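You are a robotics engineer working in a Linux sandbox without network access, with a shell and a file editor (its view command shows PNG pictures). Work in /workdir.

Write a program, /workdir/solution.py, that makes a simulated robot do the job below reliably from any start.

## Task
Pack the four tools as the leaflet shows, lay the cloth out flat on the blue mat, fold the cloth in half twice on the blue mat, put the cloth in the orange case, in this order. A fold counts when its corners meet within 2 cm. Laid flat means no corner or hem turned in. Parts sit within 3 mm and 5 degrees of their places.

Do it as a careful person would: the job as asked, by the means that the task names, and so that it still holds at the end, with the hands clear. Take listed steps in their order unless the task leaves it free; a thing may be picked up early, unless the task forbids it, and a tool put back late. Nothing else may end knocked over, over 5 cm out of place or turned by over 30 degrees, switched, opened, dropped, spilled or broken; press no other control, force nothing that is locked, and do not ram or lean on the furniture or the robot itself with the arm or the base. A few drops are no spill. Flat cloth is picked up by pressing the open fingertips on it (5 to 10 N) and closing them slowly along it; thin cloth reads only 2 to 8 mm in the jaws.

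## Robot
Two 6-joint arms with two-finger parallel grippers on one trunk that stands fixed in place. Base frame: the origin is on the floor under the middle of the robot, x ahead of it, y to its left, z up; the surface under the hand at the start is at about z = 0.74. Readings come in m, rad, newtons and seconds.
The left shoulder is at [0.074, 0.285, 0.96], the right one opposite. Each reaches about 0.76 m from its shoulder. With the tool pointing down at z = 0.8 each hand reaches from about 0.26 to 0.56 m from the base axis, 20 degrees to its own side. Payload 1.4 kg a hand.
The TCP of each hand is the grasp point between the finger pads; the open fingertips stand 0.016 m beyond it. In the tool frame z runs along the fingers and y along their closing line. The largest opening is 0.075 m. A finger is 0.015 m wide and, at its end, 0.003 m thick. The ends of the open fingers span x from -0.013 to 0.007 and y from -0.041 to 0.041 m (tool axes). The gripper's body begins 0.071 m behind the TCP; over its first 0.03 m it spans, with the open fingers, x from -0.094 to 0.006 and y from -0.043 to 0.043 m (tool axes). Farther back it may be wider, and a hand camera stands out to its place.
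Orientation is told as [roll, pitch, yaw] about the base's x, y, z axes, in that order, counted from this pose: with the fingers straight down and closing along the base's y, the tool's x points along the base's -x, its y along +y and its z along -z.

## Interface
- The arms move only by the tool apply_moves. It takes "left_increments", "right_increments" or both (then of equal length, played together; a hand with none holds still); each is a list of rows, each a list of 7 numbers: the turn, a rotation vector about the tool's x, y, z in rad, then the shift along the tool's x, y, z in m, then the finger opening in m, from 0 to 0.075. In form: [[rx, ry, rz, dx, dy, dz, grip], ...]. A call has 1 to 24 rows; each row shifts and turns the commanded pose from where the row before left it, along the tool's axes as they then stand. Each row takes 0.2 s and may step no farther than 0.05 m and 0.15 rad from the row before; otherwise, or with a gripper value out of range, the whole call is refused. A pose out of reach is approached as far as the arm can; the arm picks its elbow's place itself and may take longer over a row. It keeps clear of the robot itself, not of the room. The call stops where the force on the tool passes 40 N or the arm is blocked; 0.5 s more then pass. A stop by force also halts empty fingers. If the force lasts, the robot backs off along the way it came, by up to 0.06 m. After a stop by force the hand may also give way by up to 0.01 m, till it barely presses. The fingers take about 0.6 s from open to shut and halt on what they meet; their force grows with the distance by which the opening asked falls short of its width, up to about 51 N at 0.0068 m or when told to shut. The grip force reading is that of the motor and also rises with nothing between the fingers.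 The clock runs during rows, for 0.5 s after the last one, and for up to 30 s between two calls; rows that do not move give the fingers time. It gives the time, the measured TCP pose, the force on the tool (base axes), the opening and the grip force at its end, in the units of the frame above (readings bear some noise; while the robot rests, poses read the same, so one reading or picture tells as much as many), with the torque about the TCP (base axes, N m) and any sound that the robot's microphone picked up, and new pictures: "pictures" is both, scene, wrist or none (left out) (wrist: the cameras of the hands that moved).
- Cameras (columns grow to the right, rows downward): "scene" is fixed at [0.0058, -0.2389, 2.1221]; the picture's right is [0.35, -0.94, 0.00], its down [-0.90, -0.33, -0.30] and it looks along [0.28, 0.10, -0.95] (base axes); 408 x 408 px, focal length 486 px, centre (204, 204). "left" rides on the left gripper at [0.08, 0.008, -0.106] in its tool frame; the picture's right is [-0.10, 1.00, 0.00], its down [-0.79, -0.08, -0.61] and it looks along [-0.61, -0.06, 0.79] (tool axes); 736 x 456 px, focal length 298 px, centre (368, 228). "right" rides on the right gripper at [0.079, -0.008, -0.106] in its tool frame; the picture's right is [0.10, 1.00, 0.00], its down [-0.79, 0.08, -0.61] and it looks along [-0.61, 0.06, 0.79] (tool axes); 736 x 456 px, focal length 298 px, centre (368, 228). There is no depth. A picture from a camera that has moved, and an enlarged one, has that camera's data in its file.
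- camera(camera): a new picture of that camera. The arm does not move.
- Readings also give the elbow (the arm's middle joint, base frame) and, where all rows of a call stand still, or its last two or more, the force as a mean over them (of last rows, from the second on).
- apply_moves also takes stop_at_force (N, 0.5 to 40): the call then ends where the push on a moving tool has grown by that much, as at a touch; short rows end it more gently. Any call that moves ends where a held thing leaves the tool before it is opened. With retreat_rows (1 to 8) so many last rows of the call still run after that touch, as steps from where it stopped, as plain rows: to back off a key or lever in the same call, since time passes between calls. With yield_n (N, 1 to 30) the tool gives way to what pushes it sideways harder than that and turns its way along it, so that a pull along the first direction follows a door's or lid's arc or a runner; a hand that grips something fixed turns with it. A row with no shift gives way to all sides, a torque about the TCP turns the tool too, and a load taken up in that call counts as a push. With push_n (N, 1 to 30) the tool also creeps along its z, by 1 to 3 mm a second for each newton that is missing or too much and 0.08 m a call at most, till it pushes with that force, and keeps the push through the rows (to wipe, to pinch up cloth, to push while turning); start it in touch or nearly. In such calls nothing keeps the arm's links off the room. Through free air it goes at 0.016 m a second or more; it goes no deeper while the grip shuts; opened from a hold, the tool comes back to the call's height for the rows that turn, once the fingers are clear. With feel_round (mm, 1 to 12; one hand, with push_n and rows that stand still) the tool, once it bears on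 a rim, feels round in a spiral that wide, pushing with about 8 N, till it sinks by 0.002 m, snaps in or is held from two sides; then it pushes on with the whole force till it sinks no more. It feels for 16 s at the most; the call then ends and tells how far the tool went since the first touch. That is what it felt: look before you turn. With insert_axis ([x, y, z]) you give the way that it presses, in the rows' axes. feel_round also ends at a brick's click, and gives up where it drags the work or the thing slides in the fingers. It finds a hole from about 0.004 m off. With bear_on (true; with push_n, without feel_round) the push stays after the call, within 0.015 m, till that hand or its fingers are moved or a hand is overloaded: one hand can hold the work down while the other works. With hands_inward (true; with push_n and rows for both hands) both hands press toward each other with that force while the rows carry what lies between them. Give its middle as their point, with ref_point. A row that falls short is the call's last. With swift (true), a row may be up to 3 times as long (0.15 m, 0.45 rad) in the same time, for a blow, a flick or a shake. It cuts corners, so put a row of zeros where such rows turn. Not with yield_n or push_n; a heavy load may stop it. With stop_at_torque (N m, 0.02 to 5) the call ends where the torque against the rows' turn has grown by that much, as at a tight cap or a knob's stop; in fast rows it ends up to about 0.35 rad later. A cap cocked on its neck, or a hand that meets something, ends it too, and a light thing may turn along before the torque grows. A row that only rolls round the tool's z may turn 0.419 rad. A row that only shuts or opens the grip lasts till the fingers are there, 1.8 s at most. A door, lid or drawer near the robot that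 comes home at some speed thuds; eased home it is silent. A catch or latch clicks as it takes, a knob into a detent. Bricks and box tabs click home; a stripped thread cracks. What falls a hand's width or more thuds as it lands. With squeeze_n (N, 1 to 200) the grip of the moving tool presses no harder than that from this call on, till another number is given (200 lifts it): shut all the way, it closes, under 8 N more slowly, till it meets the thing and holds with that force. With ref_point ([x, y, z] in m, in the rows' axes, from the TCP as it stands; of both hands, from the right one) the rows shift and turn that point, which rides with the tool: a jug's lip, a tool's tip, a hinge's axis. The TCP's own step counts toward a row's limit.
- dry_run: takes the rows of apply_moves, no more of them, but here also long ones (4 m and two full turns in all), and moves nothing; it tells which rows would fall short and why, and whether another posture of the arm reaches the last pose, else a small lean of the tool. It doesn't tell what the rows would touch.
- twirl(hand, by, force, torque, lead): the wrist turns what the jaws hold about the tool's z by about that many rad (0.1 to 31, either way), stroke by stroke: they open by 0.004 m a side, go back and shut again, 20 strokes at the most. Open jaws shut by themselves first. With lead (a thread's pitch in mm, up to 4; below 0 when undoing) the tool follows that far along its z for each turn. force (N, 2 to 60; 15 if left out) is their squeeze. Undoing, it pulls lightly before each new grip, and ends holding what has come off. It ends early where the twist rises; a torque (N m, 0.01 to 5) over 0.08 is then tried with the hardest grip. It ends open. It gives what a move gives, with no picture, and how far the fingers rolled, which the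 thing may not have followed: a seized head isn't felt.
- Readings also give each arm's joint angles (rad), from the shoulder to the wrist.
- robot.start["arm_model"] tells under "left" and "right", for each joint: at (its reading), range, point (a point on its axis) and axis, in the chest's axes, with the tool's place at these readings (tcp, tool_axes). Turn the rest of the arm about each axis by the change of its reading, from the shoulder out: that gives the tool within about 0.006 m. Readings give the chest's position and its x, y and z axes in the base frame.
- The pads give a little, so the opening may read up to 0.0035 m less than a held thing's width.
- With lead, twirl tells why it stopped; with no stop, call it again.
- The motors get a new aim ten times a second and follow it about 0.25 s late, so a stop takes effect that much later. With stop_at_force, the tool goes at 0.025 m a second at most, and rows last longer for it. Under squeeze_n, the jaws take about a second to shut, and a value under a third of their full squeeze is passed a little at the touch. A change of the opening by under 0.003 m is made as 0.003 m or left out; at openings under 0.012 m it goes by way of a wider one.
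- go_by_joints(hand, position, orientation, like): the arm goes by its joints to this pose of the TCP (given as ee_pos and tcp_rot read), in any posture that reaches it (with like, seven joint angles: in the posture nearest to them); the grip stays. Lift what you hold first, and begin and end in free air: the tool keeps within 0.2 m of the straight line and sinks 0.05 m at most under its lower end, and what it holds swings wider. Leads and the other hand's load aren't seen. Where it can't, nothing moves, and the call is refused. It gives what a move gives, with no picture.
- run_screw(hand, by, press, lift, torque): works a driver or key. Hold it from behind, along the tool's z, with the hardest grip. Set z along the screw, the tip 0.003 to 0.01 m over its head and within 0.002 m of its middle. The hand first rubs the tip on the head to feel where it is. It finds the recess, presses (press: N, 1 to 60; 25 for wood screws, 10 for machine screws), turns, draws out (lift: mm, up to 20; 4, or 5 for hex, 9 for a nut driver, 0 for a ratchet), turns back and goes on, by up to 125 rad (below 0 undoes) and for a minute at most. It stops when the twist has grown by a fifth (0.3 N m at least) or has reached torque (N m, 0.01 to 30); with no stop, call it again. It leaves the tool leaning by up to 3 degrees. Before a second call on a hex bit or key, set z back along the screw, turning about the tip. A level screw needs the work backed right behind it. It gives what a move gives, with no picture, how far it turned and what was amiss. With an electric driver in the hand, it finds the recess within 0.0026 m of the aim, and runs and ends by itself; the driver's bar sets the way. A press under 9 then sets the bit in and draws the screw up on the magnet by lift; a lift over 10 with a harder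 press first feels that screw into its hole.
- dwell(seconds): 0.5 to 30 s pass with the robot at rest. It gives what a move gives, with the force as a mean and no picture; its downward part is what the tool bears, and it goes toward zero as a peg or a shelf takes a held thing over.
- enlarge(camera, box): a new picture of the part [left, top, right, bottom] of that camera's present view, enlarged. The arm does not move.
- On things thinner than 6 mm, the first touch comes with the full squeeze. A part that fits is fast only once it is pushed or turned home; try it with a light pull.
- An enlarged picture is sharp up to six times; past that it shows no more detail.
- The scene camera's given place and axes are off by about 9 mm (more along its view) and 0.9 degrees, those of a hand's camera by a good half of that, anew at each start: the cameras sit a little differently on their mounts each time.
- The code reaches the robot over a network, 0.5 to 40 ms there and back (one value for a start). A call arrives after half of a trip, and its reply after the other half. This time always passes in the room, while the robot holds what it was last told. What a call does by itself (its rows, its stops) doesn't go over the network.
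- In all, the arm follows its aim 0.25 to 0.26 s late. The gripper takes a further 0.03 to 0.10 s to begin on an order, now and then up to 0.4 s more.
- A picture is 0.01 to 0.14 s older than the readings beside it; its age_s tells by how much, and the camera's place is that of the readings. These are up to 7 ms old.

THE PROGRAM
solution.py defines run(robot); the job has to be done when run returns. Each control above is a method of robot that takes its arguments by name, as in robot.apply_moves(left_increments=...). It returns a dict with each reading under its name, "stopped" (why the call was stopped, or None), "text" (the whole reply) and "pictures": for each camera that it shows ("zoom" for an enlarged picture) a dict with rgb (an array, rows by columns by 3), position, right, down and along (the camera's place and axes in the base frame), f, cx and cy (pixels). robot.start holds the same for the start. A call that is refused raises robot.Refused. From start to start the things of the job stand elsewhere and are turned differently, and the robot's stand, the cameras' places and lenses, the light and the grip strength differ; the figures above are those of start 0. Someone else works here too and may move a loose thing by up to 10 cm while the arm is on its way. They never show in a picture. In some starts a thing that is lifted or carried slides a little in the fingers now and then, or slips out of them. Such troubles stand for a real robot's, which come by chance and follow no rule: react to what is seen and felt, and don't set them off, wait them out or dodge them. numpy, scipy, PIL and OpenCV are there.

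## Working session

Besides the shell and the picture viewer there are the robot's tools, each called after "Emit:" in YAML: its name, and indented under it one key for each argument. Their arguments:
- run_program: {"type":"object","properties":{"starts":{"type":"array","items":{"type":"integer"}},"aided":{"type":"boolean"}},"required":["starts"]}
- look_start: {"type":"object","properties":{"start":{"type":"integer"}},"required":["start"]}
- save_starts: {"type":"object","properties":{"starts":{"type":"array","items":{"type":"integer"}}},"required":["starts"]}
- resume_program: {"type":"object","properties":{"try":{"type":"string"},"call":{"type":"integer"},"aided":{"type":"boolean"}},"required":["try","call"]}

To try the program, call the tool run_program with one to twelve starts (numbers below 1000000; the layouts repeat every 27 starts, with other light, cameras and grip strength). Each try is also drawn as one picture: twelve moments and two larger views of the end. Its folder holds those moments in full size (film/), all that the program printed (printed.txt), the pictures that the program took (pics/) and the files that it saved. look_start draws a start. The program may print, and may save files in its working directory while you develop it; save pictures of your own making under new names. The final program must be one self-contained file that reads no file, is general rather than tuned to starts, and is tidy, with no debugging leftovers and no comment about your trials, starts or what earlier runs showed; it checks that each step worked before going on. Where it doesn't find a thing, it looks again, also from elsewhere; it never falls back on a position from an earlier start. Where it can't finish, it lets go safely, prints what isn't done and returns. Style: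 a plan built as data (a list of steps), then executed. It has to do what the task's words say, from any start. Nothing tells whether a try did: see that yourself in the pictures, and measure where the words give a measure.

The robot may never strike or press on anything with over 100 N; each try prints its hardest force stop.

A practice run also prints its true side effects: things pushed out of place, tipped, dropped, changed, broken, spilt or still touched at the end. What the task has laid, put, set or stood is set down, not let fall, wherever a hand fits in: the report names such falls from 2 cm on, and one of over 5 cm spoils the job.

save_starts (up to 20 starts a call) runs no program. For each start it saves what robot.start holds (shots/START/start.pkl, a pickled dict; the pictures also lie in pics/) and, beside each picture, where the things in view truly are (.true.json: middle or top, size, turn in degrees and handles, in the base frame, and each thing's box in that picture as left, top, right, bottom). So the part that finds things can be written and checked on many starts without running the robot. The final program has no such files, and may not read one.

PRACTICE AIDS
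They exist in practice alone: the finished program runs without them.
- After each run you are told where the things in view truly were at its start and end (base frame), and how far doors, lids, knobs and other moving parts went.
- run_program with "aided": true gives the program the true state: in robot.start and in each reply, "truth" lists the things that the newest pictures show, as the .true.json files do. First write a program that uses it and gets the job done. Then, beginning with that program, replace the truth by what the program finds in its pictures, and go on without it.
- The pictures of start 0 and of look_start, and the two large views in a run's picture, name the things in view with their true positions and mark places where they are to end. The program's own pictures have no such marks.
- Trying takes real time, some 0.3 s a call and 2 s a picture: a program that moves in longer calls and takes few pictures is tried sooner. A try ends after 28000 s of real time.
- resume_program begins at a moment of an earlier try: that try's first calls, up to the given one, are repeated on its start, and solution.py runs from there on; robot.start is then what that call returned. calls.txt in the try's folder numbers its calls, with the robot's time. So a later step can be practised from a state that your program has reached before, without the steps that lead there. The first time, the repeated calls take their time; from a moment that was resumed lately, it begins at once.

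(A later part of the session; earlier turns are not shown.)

```bash
cd /workdir/dev; cat src/55_packing.py; cat src/40_rig.py
```

```text
# --------------------------------------------------------- packing the tools

APPROACH, CLEARANCE = 0.075, 0.009
CLOSE_UP = np.diag([0.006, 0.006, 0.002, 0.006, 0.006, 0.1])
# Ways to grip a tool: the fingers' tilt from its axis, and how far short of it the TCP stays.
TILTS, SHORTS = box(np.radians(np.arange(-60, 71, 5)), (0.0, 0.007, 0.013), (0,)).T[:2]
SEAT_SEARCH = 0.0035 * np.array([(0, 0), (0, 0), (-1, 0), (1, 0), (0, 1), (0, -1), (-1, 1), (-1, -1), (1, -1), (1, 1)])
# At this tilt the camera of the approaching hand sees only a tool's top.
OVERHEAD = -0.44


def crampedness(rig, tool, hand_poses, opening, rises):
    """How much the right hand lacks room at each of many poses, on the way there and at some rises above them."""
    arm, (p, R) = rig.arms["right"], hand_poses
    steps = np.array([p - back * R[..., 2] for back in (APPROACH, APPROACH / 2)] + [p + rise * UP for rise in rises])
    postures = arm.joints_for(steps, R)
    tips = box((-0.007, 0.007), (-opening / 2, opening / 2), (TIP,))
    low = np.minimum(carried(HAND_CORNERS, p, R)[..., 2].min(-1) - 0.008, carried(tips, p, R)[..., 2].min(-1))
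    lack, possible = np.full(p.shape[:-1], 9.0), (joint_room(postures).min(0) > 0) & (low > TABLE_Z)
    if possible.any():
        lack[possible] = rig.lack({"right": postures[:, possible]}, opening, [tool.name], 0.018, 0.15).max(0)
    return 3 * lack ** 2 + 14 * lack ** 4 + 0.1 * wrap(bearing(-R[..., 0]) - bearing(p - shoulder("right"))) ** 2


def plan_seating(rig, tool, grips, seat, width):
    """For each grip, a pose of the hand in the tool's frame: the best axes for the tool at its seat, and their cost."""
    axes = seat[1] @ rot_z(np.arange(0, 2 * np.pi, np.pi / 12 if tool.round else np.pi))
    costs = crampedness(rig, tool, chained((seat[0], axes[:, None]), grips), width + 0.014, (0.0, 0.04))
    return axes[costs.argmin(0)], costs.min(0)


def plan_grip(rig, tool, pose, seat):
    """A grip that has room both at a pose of the tool and at a seat: its cost, the grip, and the width held."""
    choices, sight = [], 0.0 if tool.layers[-1][0] else 3 * np.exp(-((TILTS - OVERHEAD) / 0.16) ** 2)
    for heading in np.arange(0, 2 * np.pi, np.pi / 12 if tool.round else np.pi / 2):
        width, axes = tool.widths[int(abs(np.cos(heading)) > 0.5)], aim(heading, TILTS)
        grips = tool.height * UP - SHORTS[:, None] * axes[..., 2], axes
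        if not (tool.round and choices):
            seating = plan_seating(rig, tool, grips, seat, width)[1]
        costs = (crampedness(rig, tool, chained(pose, grips), min(width + 2 * CLEARANCE, OPEN), (0.0, 0.045))
                 + seating + sight + 0.5 * TILTS ** 2 + 120 * SHORTS + 10 * width + 20 * abs(pose[1][2] @ axes[0, :, 1]))
        choices.append((costs.min(), tuple(part[costs.argmin()] for part in grips), width))
    return min(choices, key=lambda choice: choice[0])


def stands_on_mat(rig, tool):
    """Poses on the mat at which a tool can be set down for a while."""
    return [standing(rig.mat[:2] + spot, yaw, MAT_Z) for spot in ((0.0, -0.09), (0.1, -0.09), (0.06, 0.03)) for yaw in tool.yaws]


def plan_move(rig, tool, aside=False):
    """The cost of moving a tool, a grip, its width, and a stand on the mat unless it goes straight into its pocket."""
    pose, pocket = rig.poses[tool.name], chained(rig.poses[CASE.name], tool.pocket)
    plans = [(*plan_grip(rig, tool, pose, pocket), None)] if is_upright(pose) and not aside else []
    for stand in stands_on_mat(rig, tool) if not plans or plans[0][0] > 2.2 else ():
        cost, grip, width = plan_grip(rig, tool, pose, stand)
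        if cost < min([plan[0] for plan in plans], default=np.inf):
            plans.append((cost + 0.5 * plan_grip(rig, tool, stand, pocket)[0] + 0.2, grip, width, stand))
    return min(plans, key=lambda plan: plan[0])


def next_move(rig, tool):
    """The tool to move, which may be one that stands in the wanted one's way, with its grip, width and stand."""
    cost, *plan = plan_move(rig, tool)
    move = tool, *plan
    for other in TOOLS[TOOLS.index(tool) + 1:]:
        if cost > 3.0 and norm(rig.poses[other.name][0] - rig.poses[tool.name][0]) < 0.22:
            cleared = copy.copy(rig)
            cleared.blocks = {name: blocks for name, blocks in rig.blocks.items() if name != other.name}
            eased = plan_move(cleared, tool)[0]
            if eased < cost - 0.8:
                effort, *plan = plan_move(rig, other, aside=True)
                if effort < cost - 0.8:
                    cost, move = max(eased, effort), (other, *plan)
    DBG.log("grip", move[0].name, round(cost, 2), np.round(np.degrees(attitude(rig.poses[move[0].name][1] @ move[1][1])[:2])), move[2], move[3] is not None, round(norm(move[1][0] - move[0].height * UP), 3))  #dbg
    if cost > 24:
        raise Trouble("there is no room to grip the %s" % tool.name)
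    return move


class Hold:
    """The right hand's hold on a tool: the width held, and the tool's pose in the hand's frame."""

    def __init__(self, rig, tool, width, pose):
        self.rig, self.arm, self.tool, self.width = rig, rig.arms["right"], tool, width
        self.note(pose)

    def note(self, pose):
        self.rig.poses[self.tool.name], self.inside = pose, chained(inverted(self.arm.pose), pose)
        self.arm.load = carried(self.tool.points, *self.inside)

    @property
    def pose(self):
        return chained(self.arm.pose, self.inside)

    def feel(self):
        self.note(self.pose)
        if not self.arm.holding:
            raise Trouble("the %s slipped out of the fingers" % self.tool.name)

    def check(self):
        """Make sure that the tool is still held, and see whether it has slid down or swung between the fingers."""
        self.feel()
        views, (p, R) = [view_of(self.rig, self.rig.look("right", learn=False), self.tool)], self.pose
        pivot, axes = self.arm.pose
        poses = [(p - slide * UP, R) for slide in np.arange(0, 0.04, 0.002)]
        scores = [self.tool.match(views, pose)[0] + 0.1 * (pose is poses[0]) for pose in poses]
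        if max(scores) < 0.95:
            swing = 0.2 * np.r_[np.cross(axes[:, 1], p - pivot), axes[:, 1]]
            twists = np.array([swing, np.r_[0.004 * axes[:, 0], 0, 0, 0], np.r_[0.004 * axes[:, 2], 0, 0, 0]]).T
            poses.append(self.tool.fit(views, poses[np.argmax(scores)], twists, 25.0))
            scores.append(self.tool.match(views, poses[-1])[0] - 0.08)
        DBG.log("held", round(scores[0] - 0.1, 2), round(max(scores), 2), np.argmax(scores), self.arm.opening, DBG.off(self.tool.name, poses[np.argmax(scores)]), DBG.rel(self.tool.name))  #dbg
        self.note(poses[np.argmax(scores)])
        DBG.shape(views[0], self.tool, self.pose)  #dbg

    def hand_for(self, pose, height):
        """The hand's pose that has the tool at some height over a pose."""
        return chained((pose[0] + height * UP, pose[1]), inverted(self.inside))

    def bring(self, seats, height):
        """Carry the tool to some height over the one of some seats at which the hand has most room. Gives its pose there."""
        grip = [part[None] for part in inverted(self.inside)]
        plans = [(seat[0], *plan_seating(self.rig, self.tool, grip, seat, self.width)) for seat in seats]
        p, (R,), _ = min(plans, key=lambda plan: plan[2][0])
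        self.rig.travel({"right": (*self.hand_for((p, R), height), None)}, rest=1)
        self.check()
        return p, R

    def lower(self, floor):
        """Lower the tool till it stands on something. Gives how far above a floor that is."""
        for count in range(3):
            height = self.pose[0][2] - floor
            self.rig.nudge("right", -(max(height, 0) + 0.004) * UP, rows=4 + int(abs(height) / 0.03))
            DBG.log("sunk", round(self.pose[0][2] - floor, 4), DBG.rel(self.tool.name))  #dbg
            left = self.pose[0][2] - floor
            if left < 0.0025 or (left > height - 0.003 and (count or height > 0.012)):
                break
        return left

    def release(self):
        """Open the hand and draw it back along its fingers."""
        note_tool(self.rig, self.tool, standing(self.pose[0], bearing(self.pose[1][:, 0])))
        self.arm.load = None
        self.rig.set_grip("right", min(self.width + 0.014, OPEN), rest=1)
        self.rig.nudge("right", -APPROACH * self.arm.reading[1][:, 2], rows=5)


def close_in(rig, tool, grip, width):
    """Bring the open fingers around a tool by sight and shut them. Gives the pose at which the tool was seen."""
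    arm = rig.arms["right"]
    for back in (APPROACH / 2, 0.0):
        views = [view_of(rig, rig.look("right", learn=False), tool)]
        pose = tool.fit(views, rig.poses[tool.name], CLOSE_UP)
        DBG.log("seen", np.round(tool.match(views, pose), 2), DBG.off(tool.name, pose))  #dbg
        DBG.shape(views[0], tool, pose)  #dbg
        if tool.match(views, pose)[0] < 0.5 or norm(pose[0] - rig.poses[tool.name][0]) > 0.015:
            raise Trouble("the %s has been moved" % tool.name)
        note_tool(rig, tool, pose)
        p, R = chained(pose, grip)
        rig.nudge("right", p - back * R[:, 2] - arm.pose[0], rows=3)
        if norm(p - back * R[:, 2] - arm.pose[0]) > 0.016:
            raise Trouble("the hand is held up on its way to the %s" % tool.name)
        rig.settle({"right": (p - back * R[:, 2], R)}, 0.002, 3)
    rig.set_grip("right", 0.0, rest=1)
    DBG.log("gripped", arm.opening, np.round((arm.pose[0] - p) * 1000, 1))  #dbg
    if not -0.005 < arm.opening - width < 0.004:
        raise Trouble("the %s is not between the fingers" % tool.name)
    return pose


def take_tool(rig, tool, grip, width):
    """Grip a tool and lift it."""
    arm, opening = rig.arms["right"], min(width + 2 * CLEARANCE, OPEN)
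    p, R = chained(rig.poses[tool.name], grip)
    start = p - APPROACH * R[:, 2]
    rig.travel({"right": (start, R, opening)}, rest=1)
    try:
        pose = close_in(rig, tool, grip, width)
    except Trouble:
        rig.set_grip("right", opening, rest=1)
        rig.go("right", start, R, step=0.02)
        raise
    R = pose[1] @ grip[1]
    middle, turn = pose[0] + tool.height * pose[1][:, 2], exp_rot(np.cross(R[:, 1], arm.pose[1][:, 1]))
    middle += R[:, 1] * ((arm.pose[0] - middle) @ R[:, 1])
    hold = Hold(rig, tool, width, (middle - tool.height * turn @ pose[1][:, 2], turn @ pose[1]))
    del rig.blocks[tool.name]
    rig.nudge("right", 0.05 * UP, rows=3)
    return hold


def stand_tool(rig, hold, stands):
    """Set a held tool down on the mat."""
    stand = hold.bring(stands, 0.04)
    rig.go("right", *hold.hand_for(stand, 0.016), step=0.015)
    rig.settle({"right": hold.hand_for(stand, 0.008)}, 0.002, 3)
    hold.feel()
    hold.lower(MAT_Z)
    hold.release()


def set_aside(rig, hold):
    """After a mishap, stand a tool that is still held on the mat, or else right below the hand."""
    try:
        hold.feel()
        stand_tool(rig, hold, stands_on_mat(rig, hold.tool))
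    except Trouble:
        hold.feel()
        hold.lower(MAT_Z)
        hold.release()


def seat_tool(rig, hold):
    """Bring a held tool over its pocket and lower it to the case's floor; if it lands on the foam, try beside that."""
    depth = FOAM_Z - FLOOR_Z
    seat = hold.bring([chained(rig.poses[CASE.name], hold.tool.pocket)], depth + 0.03)
    drift = np.zeros(3)
    for miss in SEAT_SEARCH:
        p, R = hold.hand_for(seat, depth + 0.005)
        rig.settle({"right": (p + at(miss - 0.7 * drift[:2], 0.0), R)}, 0.0007, 7)
        DBG.log("over", DBG.off(hold.tool.name, hold.pose), DBG.rel(hold.tool.name)); rig.look("right", learn=False)  #dbg
        over = hold.pose[0]
        for push in (0.016, 0.008):
            hold.feel()
            rig.nudge("right", -push * UP, rows=4)
            drift = hold.pose[0] - over
            DBG.log("dipped", round(hold.pose[0][2] - seat[0][2], 4), np.round(drift * 1000, 1), DBG.rel(hold.tool.name))  #dbg
            if hold.pose[0][2] - seat[0][2] < depth - 0.0055:
                if hold.lower(seat[0][2]) < depth / 2:
                    return hold.release()
                break
        rig.nudge("right", (hold.arm.reading[0] - hold.arm.command[0] + 0.022)[2] * UP, rows=3)
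        hold.check()
    raise Trouble("the %s does not go into its pocket" % hold.tool.name)


def is_packed(rig, tool, views):
    """Whether some view shows a tool down in its pocket."""
    seat = chained(rig.poses[CASE.name], tool.pocket)
    for view in views:
        view = view_of(rig, view, tool, FOAM_Z, seat)
        p, R = pose = tool.fit([view], seat, np.diag([0.0015, 0.0015, 0.004, 0.02, 0.02, 0.02]))
        DBG.log("packed", np.round(tool.match([view], pose), 2), np.round((p - seat[0]) * 1000, 1), np.round(np.degrees(log_rot(R @ seat[1].T)), 1), DBG.rel(tool.name))  #dbg
        DBG.shape(view, tool, pose)  #dbg
        if tool.match([view], pose)[0] > 0.6 and norm(p - seat[0]) < 0.01 and norm(log_rot(R @ seat[1].T)) < 0.1:
            rig.packed.add(tool.name)
            note_tool(rig, tool, seat)
            return True
    return False


def move_tool(rig, wanted):
    """Take a tool to its pocket, by way of the mat if it needs another grip. After a mishap, set it down there."""
    for _ in range(5):
        tool, grip, width, stand = next_move(rig, wanted)
        hold = take_tool(rig, tool, grip, width)
        try:
            hold.check()
            if stand is None:
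                return seat_tool(rig, hold)
            stand_tool(rig, hold, [stand])
        except Trouble as trouble:
            DBG.log("TROUBLE", trouble, where(trouble)); print("T", trouble)  #dbg
            set_aside(rig, hold)
            raise


def pack_tool(rig, tool):
    """Set a tool into its pocket; whenever that fails, look afresh at the case and the tools."""
    for attempt in range(6):
        if rig.time > ALLOWANCE:
            break
        try:
            if attempt:
                if is_packed(rig, tool, find_case(rig)):
                    return
                find_tools(rig)
            move_tool(rig, tool)
            if is_packed(rig, tool, [rig.look("right", learn=False)]):
                return
        except Trouble as trouble:
            DBG.log("TROUBLE", trouble, where(trouble)); print("T", trouble)  #dbg
            rig.arms["right"].load = None
    raise Trouble("the %s could not be packed" % tool.name)


# ------------------------------------------------------------------ motion

FINGERTIP_WINDOW = [245, 120, 491, 272]
# Seconds after which nothing is begun afresh, and about how many it takes to spread and fold the cloth.
ALLOWANCE, TIME_TO_REFOLD = 1500, 350


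class Rig:
    """Moves and looks in true coordinates."""

    def __init__(self, robot):
        self.robot = robot
        self.arms = {hand: Arm(hand, robot.start) for hand in SIDE}
        self.mat, self.time = None, 0.0
        self.poses, self.blocks, self.packed, self.sheet = {}, {}, set(), None
        self.jammed = self.bumped = False
< truncated lines 304-390 >
...""Correct the commands till the hands truly rest at their poses."""
        for _ in range(tries):
            tracks = {}
            for hand, (p, R) in poses.items():
                arm = self.arms[hand]
                shift, turn = p - arm.pose[0], log_rot(R @ arm.pose[1].T)
                DBG.log("settle", hand, np.round(shift * 1000, 1), np.round(np.degrees(turn), 1))  #dbg
                if norm(shift) > within or norm(turn) > 20 * within:
                    share = min(0.9, 0.03 / (norm(shift) + 1e-9), 0.1 / (norm(turn) + 1e-9))
                    tracks[hand] = [(arm.command[0] + share * shift, exp_rot(share * turn) @ arm.command[1], arm.grip)]
            if not tracks:
                break
            self.follow(tracks)

    def look(self, hand, learn=True, closely=False):
        """A picture from a hand's camera, or of the fingertips closely; placed by the arm's model and by the mat."""
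        arm = self.arms[hand]
        if closely:
            picture = self.call("enlarge", camera=hand, box=FINGERTIP_WINDOW)["pictures"]["zoom"]
        else:
            picture = self.call("camera", camera=hand)["pictures"][hand]
        view = View(picture, arm.gain)
        view.p, view.R, slopes = arm.camera(arm.q, arm.travel)
        other = self.arms[OTHER[hand]]
        links = [centre + box(*[(-radius, radius)] * 3) * 0.8 for centre, radius in zip(other.balls, BALL_RADII)]
        solids = arm.solids(False) + other.solids(True) + links[len(HAND_BALLS):] + [PLATFORM]
        view.blocked = grown(view.shadow(solids), view.f / 45)
        if learn and not closely and self.mat is not None:
            before = view.p, view.R  #dbg
            evidence = register(view, self.mat, slopes @ arm.spread @ slopes.T + 2 * VIEW_SPREAD)
            DBG.log("register", hand, evidence is not None, np.round((view.p - before[0]) * 1000, 1), np.round(np.degrees(log_rot(view.R @ before[1].T)), 2))  #dbg
            if evidence:
                arm.learn(view, evidence)
        DBG.view(hand, view, picture)  #dbg
        return view

    def room(self, pose, balls, opening, blocks):
        """The least gap between an arm, in each of many postures, and some blocks."""
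        p, R, count, gap = pose[0], pose[1], len(HAND_BALLS), np.ones(len(balls))
        for block in blocks:
            gaps = block.distance(balls[:, :-3]) - BALL_RADII[:-3]
            of_hand = gaps[:, :count].min(1)
            near = of_hand < 0.025 + opening / 2
            of_hand[near] = block.distance(carried(hand_points(round(opening * 1000)), p[near], R[near])).min(1)
            gap = np.min([gap, of_hand, gaps[:, count:].min(1)], 0)
        return gap

    def gaps(self, postures, opening, skip=(), commands=None):
        """For many postures of one arm or both: each arm's room, and the gap between the arms.

        The robot keeps clear of itself where it reckons its commanded postures to be, so those gaps count too.
        """
        found, balls, count = [], {}, len(HAND_BALLS)
        blocks = BODY + [block for name, some in self.blocks.items() if name not in skip for block in some]
        for hand, arm in self.arms.items():
            pose = arm.true_pose(np.reshape(postures.get(hand, arm.q), (-1, 6)))
            reckoned = forward(hand, np.reshape((commands or postures).get(hand, arm.q), (-1, 6)))
            true, told = balls[hand] = np.array([link_balls(*pose), link_balls(*reckoned)])
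            if hand in postures:
                own = np.concatenate([told[:, -6:], reckoned[2][:, :1], reckoned[2][:, :1] - 0.08 * UP], 1)
                found.append(np.min([ball_gap(told[:, :count], own, BALL_RADII[:count, None] + 0.045),
                                     carried(HAND_CORNERS, *pose[:2])[..., 2].min(1) - MAT_Z + 0.008,
                                     self.room(pose, true, opening, blocks), self.room(reckoned, told, opening, BODY)], 0))
                if arm.load is not None and not skip:
                    load = carried(arm.load, *pose[:2])
                    found.append(np.min([block.distance(load) for block in blocks] + [load[..., 2] - TABLE_Z - 0.018], (0, 2)))
        if not set(skip) & set(SIDE):
            found.append(ball_gap(*balls.values(), BALL_RADII[:, None] + BALL_RADII).min(0))
        return np.stack(found, -1).reshape(next(iter(postures.values())).shape[:-1] + (-1,))

    def lack(self, postures, opening, skip=(), gap=0.018, slack=0.07, commands=None):
        """How much postures lack room or reach: zero if they have plenty, one if they have none to spare."""
        reach = np.stack([joint_room(q) for q in (commands or postures).values()], -1)
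        gaps = self.gaps(postures, opening, skip, commands)
        return norm(np.maximum(1 - np.concatenate([gaps / gap, reach / slack], -1), 0))

    def posed(self, wishes, last=None, opening=0.0, **options):
        """Poses for {hand: (fingertips, attitude)} that have room, with attitudes near these and the last ones.

        Gives the poses by hand, and how much they lack room.
        """
        tips, wanted = (np.array(values, float) for values in zip(*wishes.values()))
        last = np.array([attitude((last[hand] if last else self.arms[hand].pose)[1]) for hand in wishes])
        outward = bearing(tips - [shoulder(hand) for hand in wishes])
        last[:, 0] = outward + wrap(last[:, 0] - outward)
        wanted[:, 0] = np.clip(last[:, 0] + wrap(wanted[:, 0] - last[:, 0]), outward - 1.95, outward + 1.95)

        def poses(angles):
            axes = aim(*parts(angles))
            return {hand: (tips[k] - TIP * axes[..., k, :, 2], axes[..., k, :, :]) for k, hand in enumerate(wishes)}

        def lack(angles):
            return self.lack({hand: self.arms[hand].joints_for(*pose) for hand, pose in poses(angles).items()},
                             opening, **options)

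        def cost(angles):
            return ((angles - wanted) ** 2 + 0.5 * (angles - last) ** 2).sum((1, 2)) + 6 * lack(angles) ** 2

        best = minimise(cost, np.linspace(wanted, last, 4), 0.3)
        return poses(best), lack(best)

    def carry(self, stops, grip=None, skip=(), **options):
        """Take hands through stops of {hand: (fingertips, attitude)}, leaning and turning them where room needs it."""
        goals, poses = [], None
        for stop in stops:
            poses, lack = self.posed(stop, poses, max(grip or 0, *(self.arms[hand].grip for hand in stop)), skip=skip)
            if lack > 0.7: DBG.log("tight", round(lack, 2), {h: (np.round(g[0], 3).tolist(), np.round(np.degrees(attitude(g[1]))).tolist(), round(joint_room(self.arms[h].joints_for(*g)), 2)) for h, g in poses.items()}, np.round(self.gaps({h: self.arms[h].joints_for(*g) for h, g in poses.items()}, 0), 3))  #dbg
            if lack > 1.5:
                raise Trouble("the arms have no room for a move")
            goals.append({hand: (*pose, grip) for hand, pose in poses.items()})
        for _ in range(3):
            if self.trace(goals, **options):
                return
            self.recover()
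            away = [sum(norm(p - self.arms[hand].pose[0]) for hand, (p, _, _) in goal.items()) for goal in goals]
            goals = goals[min(int(np.argmin(away)) + 1, len(goals) - 1):]
        raise Trouble("the arms were stopped on their way")

    def shift(self, hands, *steps, **options):
        """Move fingertips to offsets from where they are, keeping the hands' attitudes where there is room."""
        now = {hand: (self.arms[hand].tip, attitude(self.arms[hand].pose[1])) for hand in hands}
        self.carry([{hand: (tip + step, angles) for hand, (tip, angles) in now.items()} for step in steps], **options)

    def viewpoint(self, hand, points, distances, upright=1.0, away_from=(), lowest=0.84, count=4000):
        """A tool pose from which the hand's camera sees points well, from other directions than the given eyes."""
        arm = self.arms[hand]
        points = np.asarray(points, float)
        middle = points.mean(0)
        lens_p, lens_R = arm.lens()
        draw = np.random.default_rng(len(away_from)).uniform
        heading = bearing(middle - shoulder(hand)) + draw(-1.0, 1.0, count)
        angles = np.c_[heading, -draw(-0.5, 1.2, count), draw(-1.3, 1.3, count) * draw(0, 1, count)]
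        axes = Rotation.from_euler("ZYZ", angles).as_matrix() @ DOWN
        camera = View({"rgb": np.zeros((456, 736, 3)), "f": 297.6, "cx": 368, "cy": 228, "position": lens_p,
                       **dict(zip(("right", "down", "along"), lens_R.T))}, 1.0)
        camera.blocked = grown(camera.shadow(finger_solids(arm.grip) + HAND_BODY), 12)
        spot = lens_p + unit(camera.sight(draw((200, 30), (536, 260), (count, 2))) @ lens_R.T) * draw(
            *distances, (count, 1))
        tcp = middle - np.einsum("nij,nj->ni", axes, spot)
        eyes = tcp + axes @ lens_p
        pixels = camera.pixels(np.einsum("nji,nmj->nmi", axes, points - tcp[:, None]))
        seen = camera.free(pixels) & ((pixels > 12) & (pixels < camera.size - 12)).all(-1)
        rays = unit(points - eyes[:, None])
        ledge = (PLATFORM[-1, 2] - eyes[:, None, 2]) / np.minimum(rays[..., 2], -1e-3)
        seen &= (eyes[:, None, 0] + ledge * rays[..., 0] > PLATFORM[-1, 0] + 0.01) | (points[:, 2] > PLATFORM[-1, 2])
        for centre, radius in zip(self.arms[OTHER[hand]].balls, BALL_RADII):
            depth = np.einsum("nmi,ni->nm", rays, centre - eyes)
            seen &= (norm(centre - eyes)[:, None] ** 2 - depth ** 2 > radius ** 2) | (depth < 0)
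        score = (4 * seen.mean(1) + 2 * upright * -rays[..., 2].mean(1) - 0.5 * norm(eyes - middle) / distances[1]
                 - 0.3 * norm(tcp - arm.pose[0]) - 0.1 * np.abs(angles[:, 2]))
        for eye in away_from:
            score += 2 * np.minimum(norm(unit(eyes - middle) - unit(eye - middle)), 0.5)
        postures = arm.joints_for(tcp, axes)
        order = [i for i in np.argsort(-score) if tcp[i, 2] > lowest and eyes[i, 0] > 0.2 and joint_room(postures[i]) > 0.05]
        for first in range(0, len(order), 100):
            some = np.array(order[first:first + 100])
            for i in some[self.gaps({hand: postures[some]}, arm.grip).min(1) > 0.03]:
                DBG.log("viewpoint", hand, np.round(tcp[i], 2), np.round(angles[i], 2), seen[i].mean())  #dbg
                return tcp[i], axes[i]
        raise Trouble("no place to look from")

    def route(self, goals, opening):
        """Postures, by step and hand, that lead through free air to the goals' poses; None if no way is found."""
        arms = [self.arms[hand] for hand in goals]
        start = np.array([inverse(arm.hand, *arm.command) for arm in arms])
        end = np.array([arm.joints_for(np.asarray(p, float), R) for arm, (p, R, _) in zip(arms, goals.values())])

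        def way(detours, count):
            bends = np.maximum(1 - 3 * np.abs(np.linspace(0, 1, count)[:, None] - [1 / 3, 2 / 3]), 0)
            return np.linspace(start, end, count) + np.einsum("ck,...khj->...chj", bends, detours)

        def spare(postures):
            """How far each step is from having too little room, which may be less near a tight start or end."""
            by_hand = dict(zip(goals, np.moveaxis(postures, -2, 0)))
            heights = [self.arms[hand].true_pose(q)[0][..., 2:] - MAT_Z - 0.035 for hand, q in by_hand.items()]
            gaps = np.concatenate([self.gaps(by_hand, opening), joint_room(postures) / 2, *heights], -1)
            run = 0.04 * np.cumsum(np.abs(np.diff(postures, axis=-3, prepend=postures[..., :1, :, :])).max((-1, -2)), -1)
            need = np.minimum(gaps[..., :1, :] + run[..., None], gaps[..., -1:, :] + (run[..., -1:] - run)[..., None])
            return (gaps - np.minimum(need, 0.025) + 0.004).min(-1), gaps.min(-1)

        def cost(detours):
            postures = way(detours, 22)
            length = norm(np.diff(postures, axis=1) * [1.5, 1.5, 1.5, 1, 1, 0.7]).max(-1).sum(-1)
            return length + 60 * np.maximum(-spare(postures)[0], 0).sum(-1)

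        best = np.zeros((2,) + start.shape)
        if spare(way(best, 40))[0].min() < 0:
            lifts = np.array([[inverse(arm.hand, forward(arm.hand, q)[0] + 0.03 * UP, forward(arm.hand, q)[1]) - q
                               for arm, q in zip(arms, postures)] for postures in (start, end)]).clip(-0.2, 0.2)
            waits = np.array([start - end, end - start]) / 3
            seeds = [high * lifts + waits * np.reshape(wait, (2, 1, 1)) for high in (0, 1.5, 3, 5)
                     for wait in itertools.product((0, 1), repeat=2)]
            for spread in (0.15, 0.5):
                best = minimise(cost, seeds + [best], spread, rounds=4, count=40)
                if spare(way(best, 40))[0].min() > -0.006:
                    break
        postures = way(best, 121)
        margin, gaps = spare(postures)
        DBG.log("travel", list(goals), round(np.abs(best).max(), 2), round(margin.min(), 3), round(gaps.min(), 3))  #dbg
        return postures if margin.min() > -0.012 and gaps.min() > min(0.003, gaps[[0, -1]].min() - 0.006) else None

    def travel(self, goals, rest=0, parking=False):
        """Take hands through free air to their true (position, axes, opening or None), keeping clear of things."""
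        grips = {hand: self.arms[hand].grip if grip is None else grip for hand, (_, _, grip) in goals.items()}
        for attempt in range(3):
            self.recover()
            postures = self.route(goals, max(*grips.values(), *(self.arms[hand].grip for hand in goals)))
            if postures is None:
                idle = [hand for hand in SIDE if not self.arms[hand].holding and (len(goals) == 2 or hand not in goals)]
                if attempt >= len(idle) or parking:
                    break
                self.park(idle[attempt])
                continue
            poses = [forward(hand, postures[:, k])[:2] for k, hand in enumerate(goals)]
            picked = [0]
            for i in range(1, len(postures)):
                if i + 1 == len(postures) or any(
                        norm(p[i + 1] - p[picked[-1]]) > 0.046 or norm(log_rot(R[picked[-1]].T @ R[i + 1])) > 0.145
                        for p, R in poses):
                    picked.append(i)
            if self.follow({hand: [(p[i], R[i], grips[hand]) for i in picked[1:]] for hand, (p, R) in zip(goals, poses)},
                           rest=rest):
                return
            if self.bumped and not self.jammed:
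                break
        raise Trouble("no clear way for the %s arm" % " and ".join(goals))

    def park(self, hand):
        y = 0.42 if hand == "left" else -0.3 if self.mat is None else max(self.mat[1] - 0.48, -0.42)
        self.travel({hand: (np.array([0.3, y, 1.0]), aim(0.2 * SIDE[hand], 0.3), None)}, parking=True)

    def survey(self, hand, points, distances, **options):
        self.travel({hand: (*self.viewpoint(hand, points, distances, **options), None)}, rest=1)
        return self.look(hand)
```

```bash
cd /workdir/dev; cat src/70_cloth.py | head -300
```

```text
# ------------------------------------------------------- handling the cloth

HEM = 0.008
WIDE, FIRM = 0.044, 18.0
PINCH_TRIES = ((0.042, FIRM), (WIDE, FIRM), (0.052, FIRM))
# Shares of the way and of the height by which a hanging cloth is laid; on so round an arc its lower edge trails.
LAYING_ARC = ((0.0, 1.03), (0.18, 0.93), (0.37, 0.8), (0.6, 0.57), (0.81, 0.26), (0.93, 0.05), (1.0, 0.0))
# Places (x, y to the hand's side, z) and headings from which the hands watch a mat whose middle is at x = 0.41.
WATCHES = ((0.285, 0.115, 1.0, 0.0), (0.50, 0.14, 0.92, -1.5))


class Pinch:
    """A place to take the cloth, closing along a line give or take play.

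    From a side, the outer finger stands just inside spot and does all the closing; else spot is their middle.
    The fingers may stand up to leeway from there so as to be wholly on the cloth.
    """

    def __init__(self, hand, spot, closing, wide_side=(0, 0), from_side=False, play=0.5, leeway=0.012, tilt=0.0):
        self.hand, self.spot, self.closing, self.wide_side = hand, spot, closing, np.asarray(wide_side)
        self.from_side, self.play, self.leeway, self.tilt = from_side, play, leeway, tilt

    def middle(self, width):
        return self.spot + self.from_side * self.closing * (width / 2 + HEM)

    def pose(self, middle, heading, tilt):
        R = aim(heading, tilt)
        return at(np.broadcast_to(middle, R.shape[:-2] + (2,)), MAT_Z + TOE * np.abs(np.sin(tilt))) - TIP * R[..., 2], R

    def draw(self, R, width):
        """The hand's shift while it closes, which leaves the inner finger and the cloth under it at rest."""
        return self.from_side * np.sign(R[..., :2, 1] @ self.closing)[..., None] * R[..., 1] * width / 2

    def awkwardness(self, heading, tilt):
        turn = wrap(heading - bearing(left_of(self.closing)), np.pi)
        return (0.4 * (turn / self.play) ** 2 + (tilt - self.tilt) ** 2
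                + 0.5 * (norm(self.wide_side) - along(heading) @ self.wide_side))


def plan_pinches(rig, sheet, pinches, width=PINCH_TRIES[0][0], stroke=(0.0, 0.0), force=10.0):
    """Poses by hand for one pinch or for two at once; None if there is no room for them."""
    middles = [pinch.middle(width) for pinch in pinches]

    def poses(angles):
        return {pinch.hand: pinch.pose(middles[k], *parts(angles[..., k, :])) for k, pinch in enumerate(pinches)}

    def lack(angles):
        postures, commands = {}, {}
        for pinch, (p, R) in zip(pinches, poses(angles).values()):
            arm = rig.arms[pinch.hand]
            q = arm.joints_for(np.array([p + 0.035 * UP, p, p + pinch.draw(R, width) + at(stroke, 0.0)]), R)
            postures[pinch.hand], commands[pinch.hand] = q, np.concatenate([q[:1], arm.strained(q[1:], -force * UP)])
        return rig.lack(postures, width, gap=0.014, slack=0.05, commands=commands).max(0)

    def cost(angles):
        return 6 * lack(angles) ** 2 + sum(pinch.awkwardness(*parts(angles[..., k, :])) for k, pinch in enumerate(pinches))

    choices = [[(bearing(pinch.closing) + side * np.pi / 2, tilt) for side in (-1, 1) for tilt in (-0.45, -0.2, 0, 0.2, 0.45)]
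               for pinch in pinches]
    best = minimise(cost, list(itertools.product(*choices)), [[pinch.play, 0.2] for pinch in pinches], count=60)
    middles = [middle + sheet.footing(pose, width, pinch.leeway)
               for middle, pinch, pose in zip(middles, pinches, poses(best).values())]
    if lack(best) > 0.6:
        best = minimise(cost, [best], 0.08, rounds=3, count=60)
    DBG.log("plan", np.round(np.degrees(best)).tolist(), round(lack(best), 2), round(cost(best), 2))  #dbg
    return poses(best) if lack(best) < 0.8 and cost(best) < 7 else None


def press_down(rig, poses, newtons, exactly=False):
    """From just above, set the fingertips down at poses and press; exactly, by trial touches that show how far they miss."""
    def pressing(force):
        return {hand: (*rig.arms[hand].pressing(p - misses[hand], R, force), None) for hand, (p, R) in poses.items()}

    def descent():
        return [{hand: (p - misses[hand] + height * UP, R, None) for hand, (p, R) in poses.items()}
                for height in (0.014, 0.004)] + [pressing(3.0)]

    misses, stops = dict.fromkeys(poses, np.zeros(3)), None
    for _ in range(2 * exactly):
        rig.trace(descent(), step=0.02, rest=1)
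        errors = {hand: at(rig.arms[hand].pose[0] - p, 0.0) for hand, (p, R) in poses.items()}
        DBG.log("touch", {h: np.round(e[:2] * 1000, 1).tolist() for h, e in errors.items()})  #dbg
        if max(map(norm, errors.values())) < 0.0023:
            stops = []
            break
        misses = {hand: misses[hand] + 0.9 * np.clip(errors[hand], -0.012, 0.012) for hand in poses}
    rig.trace((descent() if stops is None else stops) + [pressing(newtons)], step=0.02, rest=1)
    DBG.log("pressed", newtons, {h: np.round((rig.arms[h].pose[0] - poses[h][0]) * 1000).tolist() for h in poses})  #dbg


def close_on_cloth(rig, poses, draws, width, force):
    """Shut the pressing fingers; if the robot stops, press again before going on."""
    def pressing(shares, grip):
        return {hand: (*rig.arms[hand].pressing(p + shares[hand] * draws[hand], R, force, 100 * draws[hand]), grip)
                for hand, (p, R) in poses.items()}

    poses = {hand: (at(rig.arms[hand].pose[0], p[2]), R) for hand, (p, R) in poses.items()}
    for _ in range(3):
        rows = 1 + int(max(rig.arms[hand].grip for hand in poses) / 0.0065) * any(draw.any() for draw in draws.values())
        if rig.trace([pressing(dict.fromkeys(poses, 1.0), 0.0)], rows=rows, rest=2):
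            break
        rig.trace([pressing({hand: 1 - rig.arms[hand].grip / width for hand in poses}, None)], rows=2)
    DBG.log("shut", {h: (rig.arms[h].opening, np.round((rig.arms[h].pose[0] - poses[h][0] - draws[h]) * 1000).tolist()) for h in poses})  #dbg


def take_cloth(rig, sheet, pinches, tries=PINCH_TRIES, exactly=False):
    """Pinch the cloth and lift it a little."""
    for width, force in tries:
        poses = plan_pinches(rig, sheet, pinches, width, force=force)
        if poses is None:
            break
        rig.travel({hand: (p + 0.035 * UP, R, width) for hand, (p, R) in poses.items()}, rest=1)
        sheet = sheet.trimmed([rig.look(hand, learn=False) for hand in poses], 0.94 if exactly else 0.5)
        for pinch in pinches:
            p, R = poses[pinch.hand]
            poses[pinch.hand] = p + at(sheet.footing((p, R), width, pinch.leeway), 0.0), R
        press_down(rig, poses, force, exactly)
        close_on_cloth(rig, poses, {pinch.hand: pinch.draw(poses[pinch.hand][1], width) for pinch in pinches}, width, force)
        rig.shift(poses, 0.025 * UP, step=0.02, rest=1)
        DBG.log("PINCH", width, {h: (rig.arms[h].opening, np.round(np.degrees(attitude(R)[:2])).tolist(), np.round(p[:2], 3).tolist()) for h, (p, R) in poses.items()})  #dbg
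        pinches = [pinch for pinch in pinches if not rig.arms[pinch.hand].holding]
        if not pinches:
            return
    raise Trouble("the cloth could not be pinched")


def carry_cloth(rig, stops, **options):
    """Take the cloth through stops of {hand: (fingertips, heading)}."""
    rig.carry([{hand: (tip, (heading, 0, 0)) for hand, (tip, heading) in stop.items()} for stop in stops], **options)
    if not all(rig.arms[hand].holding for hand in stops[0]):
        raise Trouble("the cloth slipped out of the fingers")


def run_up(rig, end, way, depth):
    """Where the hands begin to draw out a hanging cloth along the base's x axis."""
    return np.array([np.clip(end[0] - way[0] * (depth + 0.06), 0.235, rig.mat[0] + 0.21), end[1]])


def lay_out(rig, depth, start, end, across, doubled=False):
    """Let the cloth hang to a depth between the hands, and draw it out while their middle goes from start to end.

    The left hand ends to the across side. A doubled cloth is lifted clear before it is moved; any other is pulled taut.
    """
    def hands_line():
        return (rig.arms["left"].tip - rig.arms["right"].tip)[:2]

    def stop(point, span, share=1.0):
        half = at(along(bearing(line) + share * turn) * span / 2, 0.0)
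        return {hand: (point + SIDE[hand] * half, headings[hand] + share * turn) for hand in SIDE}

    middle, line = (rig.arms["left"].tip + rig.arms["right"].tip) / 2, hands_line()
    turn = wrap(bearing(across) - bearing(line))
    headings = {hand: attitude(arm.pose[1])[0] for hand, arm in rig.arms.items()}
    span, top, floor, stops = norm(line), MAT_Z + depth + 0.045, 0.024, []
    if doubled:
        span, middle[2], floor = span + 0.004, top - 0.015, 0.011
        stops = [stop(middle, span, 0.0)]
    for u in np.linspace(0.15, 1, 6):
        point = at(middle[:2] + (start - middle[:2]) * u ** 2, middle[2] + (top - middle[2]) * np.sin(u * np.pi / 2))
        stops.append(stop(point, span, min(1.0, 1.3 * u)))
    carry_cloth(rig, stops, rest=2)
    for _ in range(0 if doubled else 4):
        span = norm(hands_line()) + 0.055
        carry_cloth(rig, [stop(at(start, top), span)], step=0.012, rest=1)
        DBG.log("stretch", round(span, 3), round(norm(hands_line()), 3))  #dbg
        if span - norm(hands_line()) > 0.024 or span > 1.4 * CLOTH:
            span = norm(hands_line()) + 0.016
            break
    DBG.cloth("hung")  #dbg
    carry_cloth(rig, [stop(at(start + share * (end - start), MAT_Z + floor + height * (depth + 0.007 - floor)), span)
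                      for share, height in LAYING_ARC], step=0.028)
    DBG.cloth("laid")  #dbg
    return norm(hands_line())


def topple_ridge(rig, hands, outward, **options):
    """Open so that the inner finger stays and then brushes the pinched ridge over."""
    rig.shift(hands, at(0.02 * outward, 0.003), grip=0.04, rows=4, rest=1, **options)
    rig.shift(hands, at(0.025 * outward, 0.006), at(0.03 * outward, 0.06), step=0.018, **options)
    DBG.cloth("released")  #dbg


def press_hem_flat(rig, sheet, outward, width=0.046, force=6.0):
    """Set the pinched corners down, press them, and open while drawing them outward."""
    stroke = (width / 2 + 0.012) * outward
    starts = {hand: arm.tip[:2] - 0.012 * outward for hand, arm in rig.arms.items()}
    poses = plan_pinches(rig, sheet, [Pinch(hand, start + stroke, outward, -8 * rig.arms[hand].pose[1][:2, 0], play=0.6, leeway=0.0)
                                      for hand, start in starts.items()], width)
    if poses is None:
        return topple_ridge(rig, SIDE, outward)
    rig.trace([{hand: (*rig.arms[hand].pressing(p - at(stroke, 0.0), R, force), 0.0) for hand, (p, R) in poses.items()}],
              step=0.012, rest=1)
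    rig.trace([{hand: (*rig.arms[hand].pressing(p, R, force, 2.0 * outward), width) for hand, (p, R) in poses.items()}],
              rows=8, rest=2)
    rig.shift(SIDE, 0.06 * UP, step=0.025)
    DBG.cloth("released")  #dbg


def unpinch(rig, width=0.044):
    """Set pinched ridges down and spread them again."""
    poses = {hand: arm.pressing(arm.pose[0] + (MAT_Z + 0.004 - arm.tip[2]) * UP, arm.pose[1], 5.0)
             for hand, arm in rig.arms.items() if arm.holding}
    if poses:
        rig.trace([{hand: (*pose, None) for hand, pose in poses.items()}], step=0.015)
        rig.trace([{hand: (*pose, width) for hand, pose in poses.items()}], rows=5, rest=1)
        rig.shift(poses, 0.05 * UP)


def lift_hands(rig, hands):
    for hand in hands:
        if rig.arms[hand].tip[2] < MAT_Z + 0.05:
            rig.shift([hand], (MAT_Z + 0.085 - rig.arms[hand].tip[2]) * UP)


def put_cloth_down(rig):
    """Lower whatever the hands still hold of the cloth onto the mat, and let go."""
    rig.recover()
    holding = {hand: arm for hand, arm in rig.arms.items() if arm.holding}
    lift_hands(rig, [hand for hand in SIDE if hand not in holding])
    if any(arm.tip[2] > MAT_Z + 0.05 for arm in holding.values()):
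        for hand in SIDE.keys() - holding:
            rig.park(hand)
        middle = np.mean([arm.tip[:2] for arm in holding.values()], 0)
        shift = site_on_mat(rig, np.maximum(middle, [0.36, -1.0]), 0.1) - middle
        rig.carry([{hand: (arm.tip + share * at(shift, MAT_Z + 0.02 - arm.tip[2]), (attitude(arm.pose[1])[0], 0, 0))
                    for hand, arm in holding.items()} for share in (0.25, 0.5, 0.75, 1.0)])
    unpinch(rig)


def patch_of_table(middle, half_x, half_y):
    spots = at(middle, MAT_Z) + box(np.linspace(-half_x, half_x, 5), np.linspace(-half_y, half_y, 5), (0,))
    return spots[spots[:, 0] > 0.19]


def complete_sheet(rig, views, hands):
    """The cloth's outline, with more views of whatever part of it is hidden."""
    sheet = Sheet(views)
    for _ in range(2):
        if len(sheet.hidden) < 12:
            break
        spots = at(sheet.hidden[::len(sheet.hidden) // 12], MAT_Z)
        hand = min(hands, key=lambda h: norm(spots.mean(0) - shoulder(h)))
        sheet = Sheet(sheet.views + [rig.survey(hand, spots, (0.25, 0.45), upright=2)])
    return sheet


def watch_mat(rig):
    """The cloth's outline as both hands see it from above the mat's near side and from above its far corners."""
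    views = []
    for x, aside, z, heading in sorted(WATCHES, key=lambda watch: abs(watch[0] - rig.arms["left"].tip[0])):
        x += (rig.mat[0] - 0.41) * 3 * (x - 0.285)
        wishes = {hand: ([x, 0.8 * rig.mat[1] + side * aside, z], (side * heading, 0, 0)) for hand, side in SIDE.items()}
        poses, _ = rig.posed(wishes, {hand: (None, aim(*angles)) for hand, (_, angles) in wishes.items()}, OPEN, gap=0.03)
        rig.travel({hand: (*pose, None) for hand, pose in poses.items()}, rest=1)
        views += [rig.look(hand) for hand in SIDE]
    try:
        return complete_sheet(rig, views, SIDE)
    except Trouble:
        return find_cloth(rig)


def watch_patch(rig, hand, patch):
    """The cloth's outline on a patch of the table, from two sides."""
    view = rig.survey(hand, patch, (0.25, 0.45), upright=2)
    return Sheet([view, rig.survey(hand, patch, (0.25, 0.45), upright=2, away_from=[view.p])])


def find_cloth(rig):
    """Look for the cloth beside the mat, on it and in the case."""
    for shift in ([0.0, 0.33], [0.0, 0.05], [-0.05, -0.28], [0.1, 0.45], [-0.05, 0.55]):
        hand = "left" if shift[1] > 0 else "right"
        rig.park(OTHER[hand])
        view = rig.survey(hand, patch_of_table(rig.mat[:2] + shift, 0.15, 0.17), (0.3, 0.5), upright=2)
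        try:
            rough = Sheet([view])
        except Trouble:
            continue
        spots = at(rough.rim[::len(rough.rim) // 20], MAT_Z)
        return complete_sheet(rig, [view, rig.survey(hand, spots, (0.3, 0.5), upright=2, away_from=[view.p])], [hand])
    raise Trouble("the cloth is nowhere to be seen")


# -------------------------------------------------------- spreading the cloth

def site_on_mat(rig, wanted, half, margin=0.022):
    """The place nearest to a wanted one at which a thing of some half size lies on the mat."""
    play = np.maximum(MAT_HALF - half - margin, 0)
    return np.clip(wanted, rig.mat[:2] - play, rig.mat[:2] + play)


def cloth_site(rig):
    return site_on_mat(rig, [0.40, max(0.0, 0.02 + rig.mat[1] / 2)], CLOTH / 2)


def hem_pinch(hand, corner, other_end, inward, doubled):
    """A pinch at one end of an edge whose ridge runs along that edge; farther in, it takes a doubled cloth's top layer."""
    deep = 0.022 * (doubled and corner.angle > 1.15)
    way = unit(other_end - corner.point)
    spot = corner.point + (0.014 + deep) * way + deep * inward
    return Pinch(hand, spot, inward, 0.3 * way, from_side=True, leeway=0.024)
```

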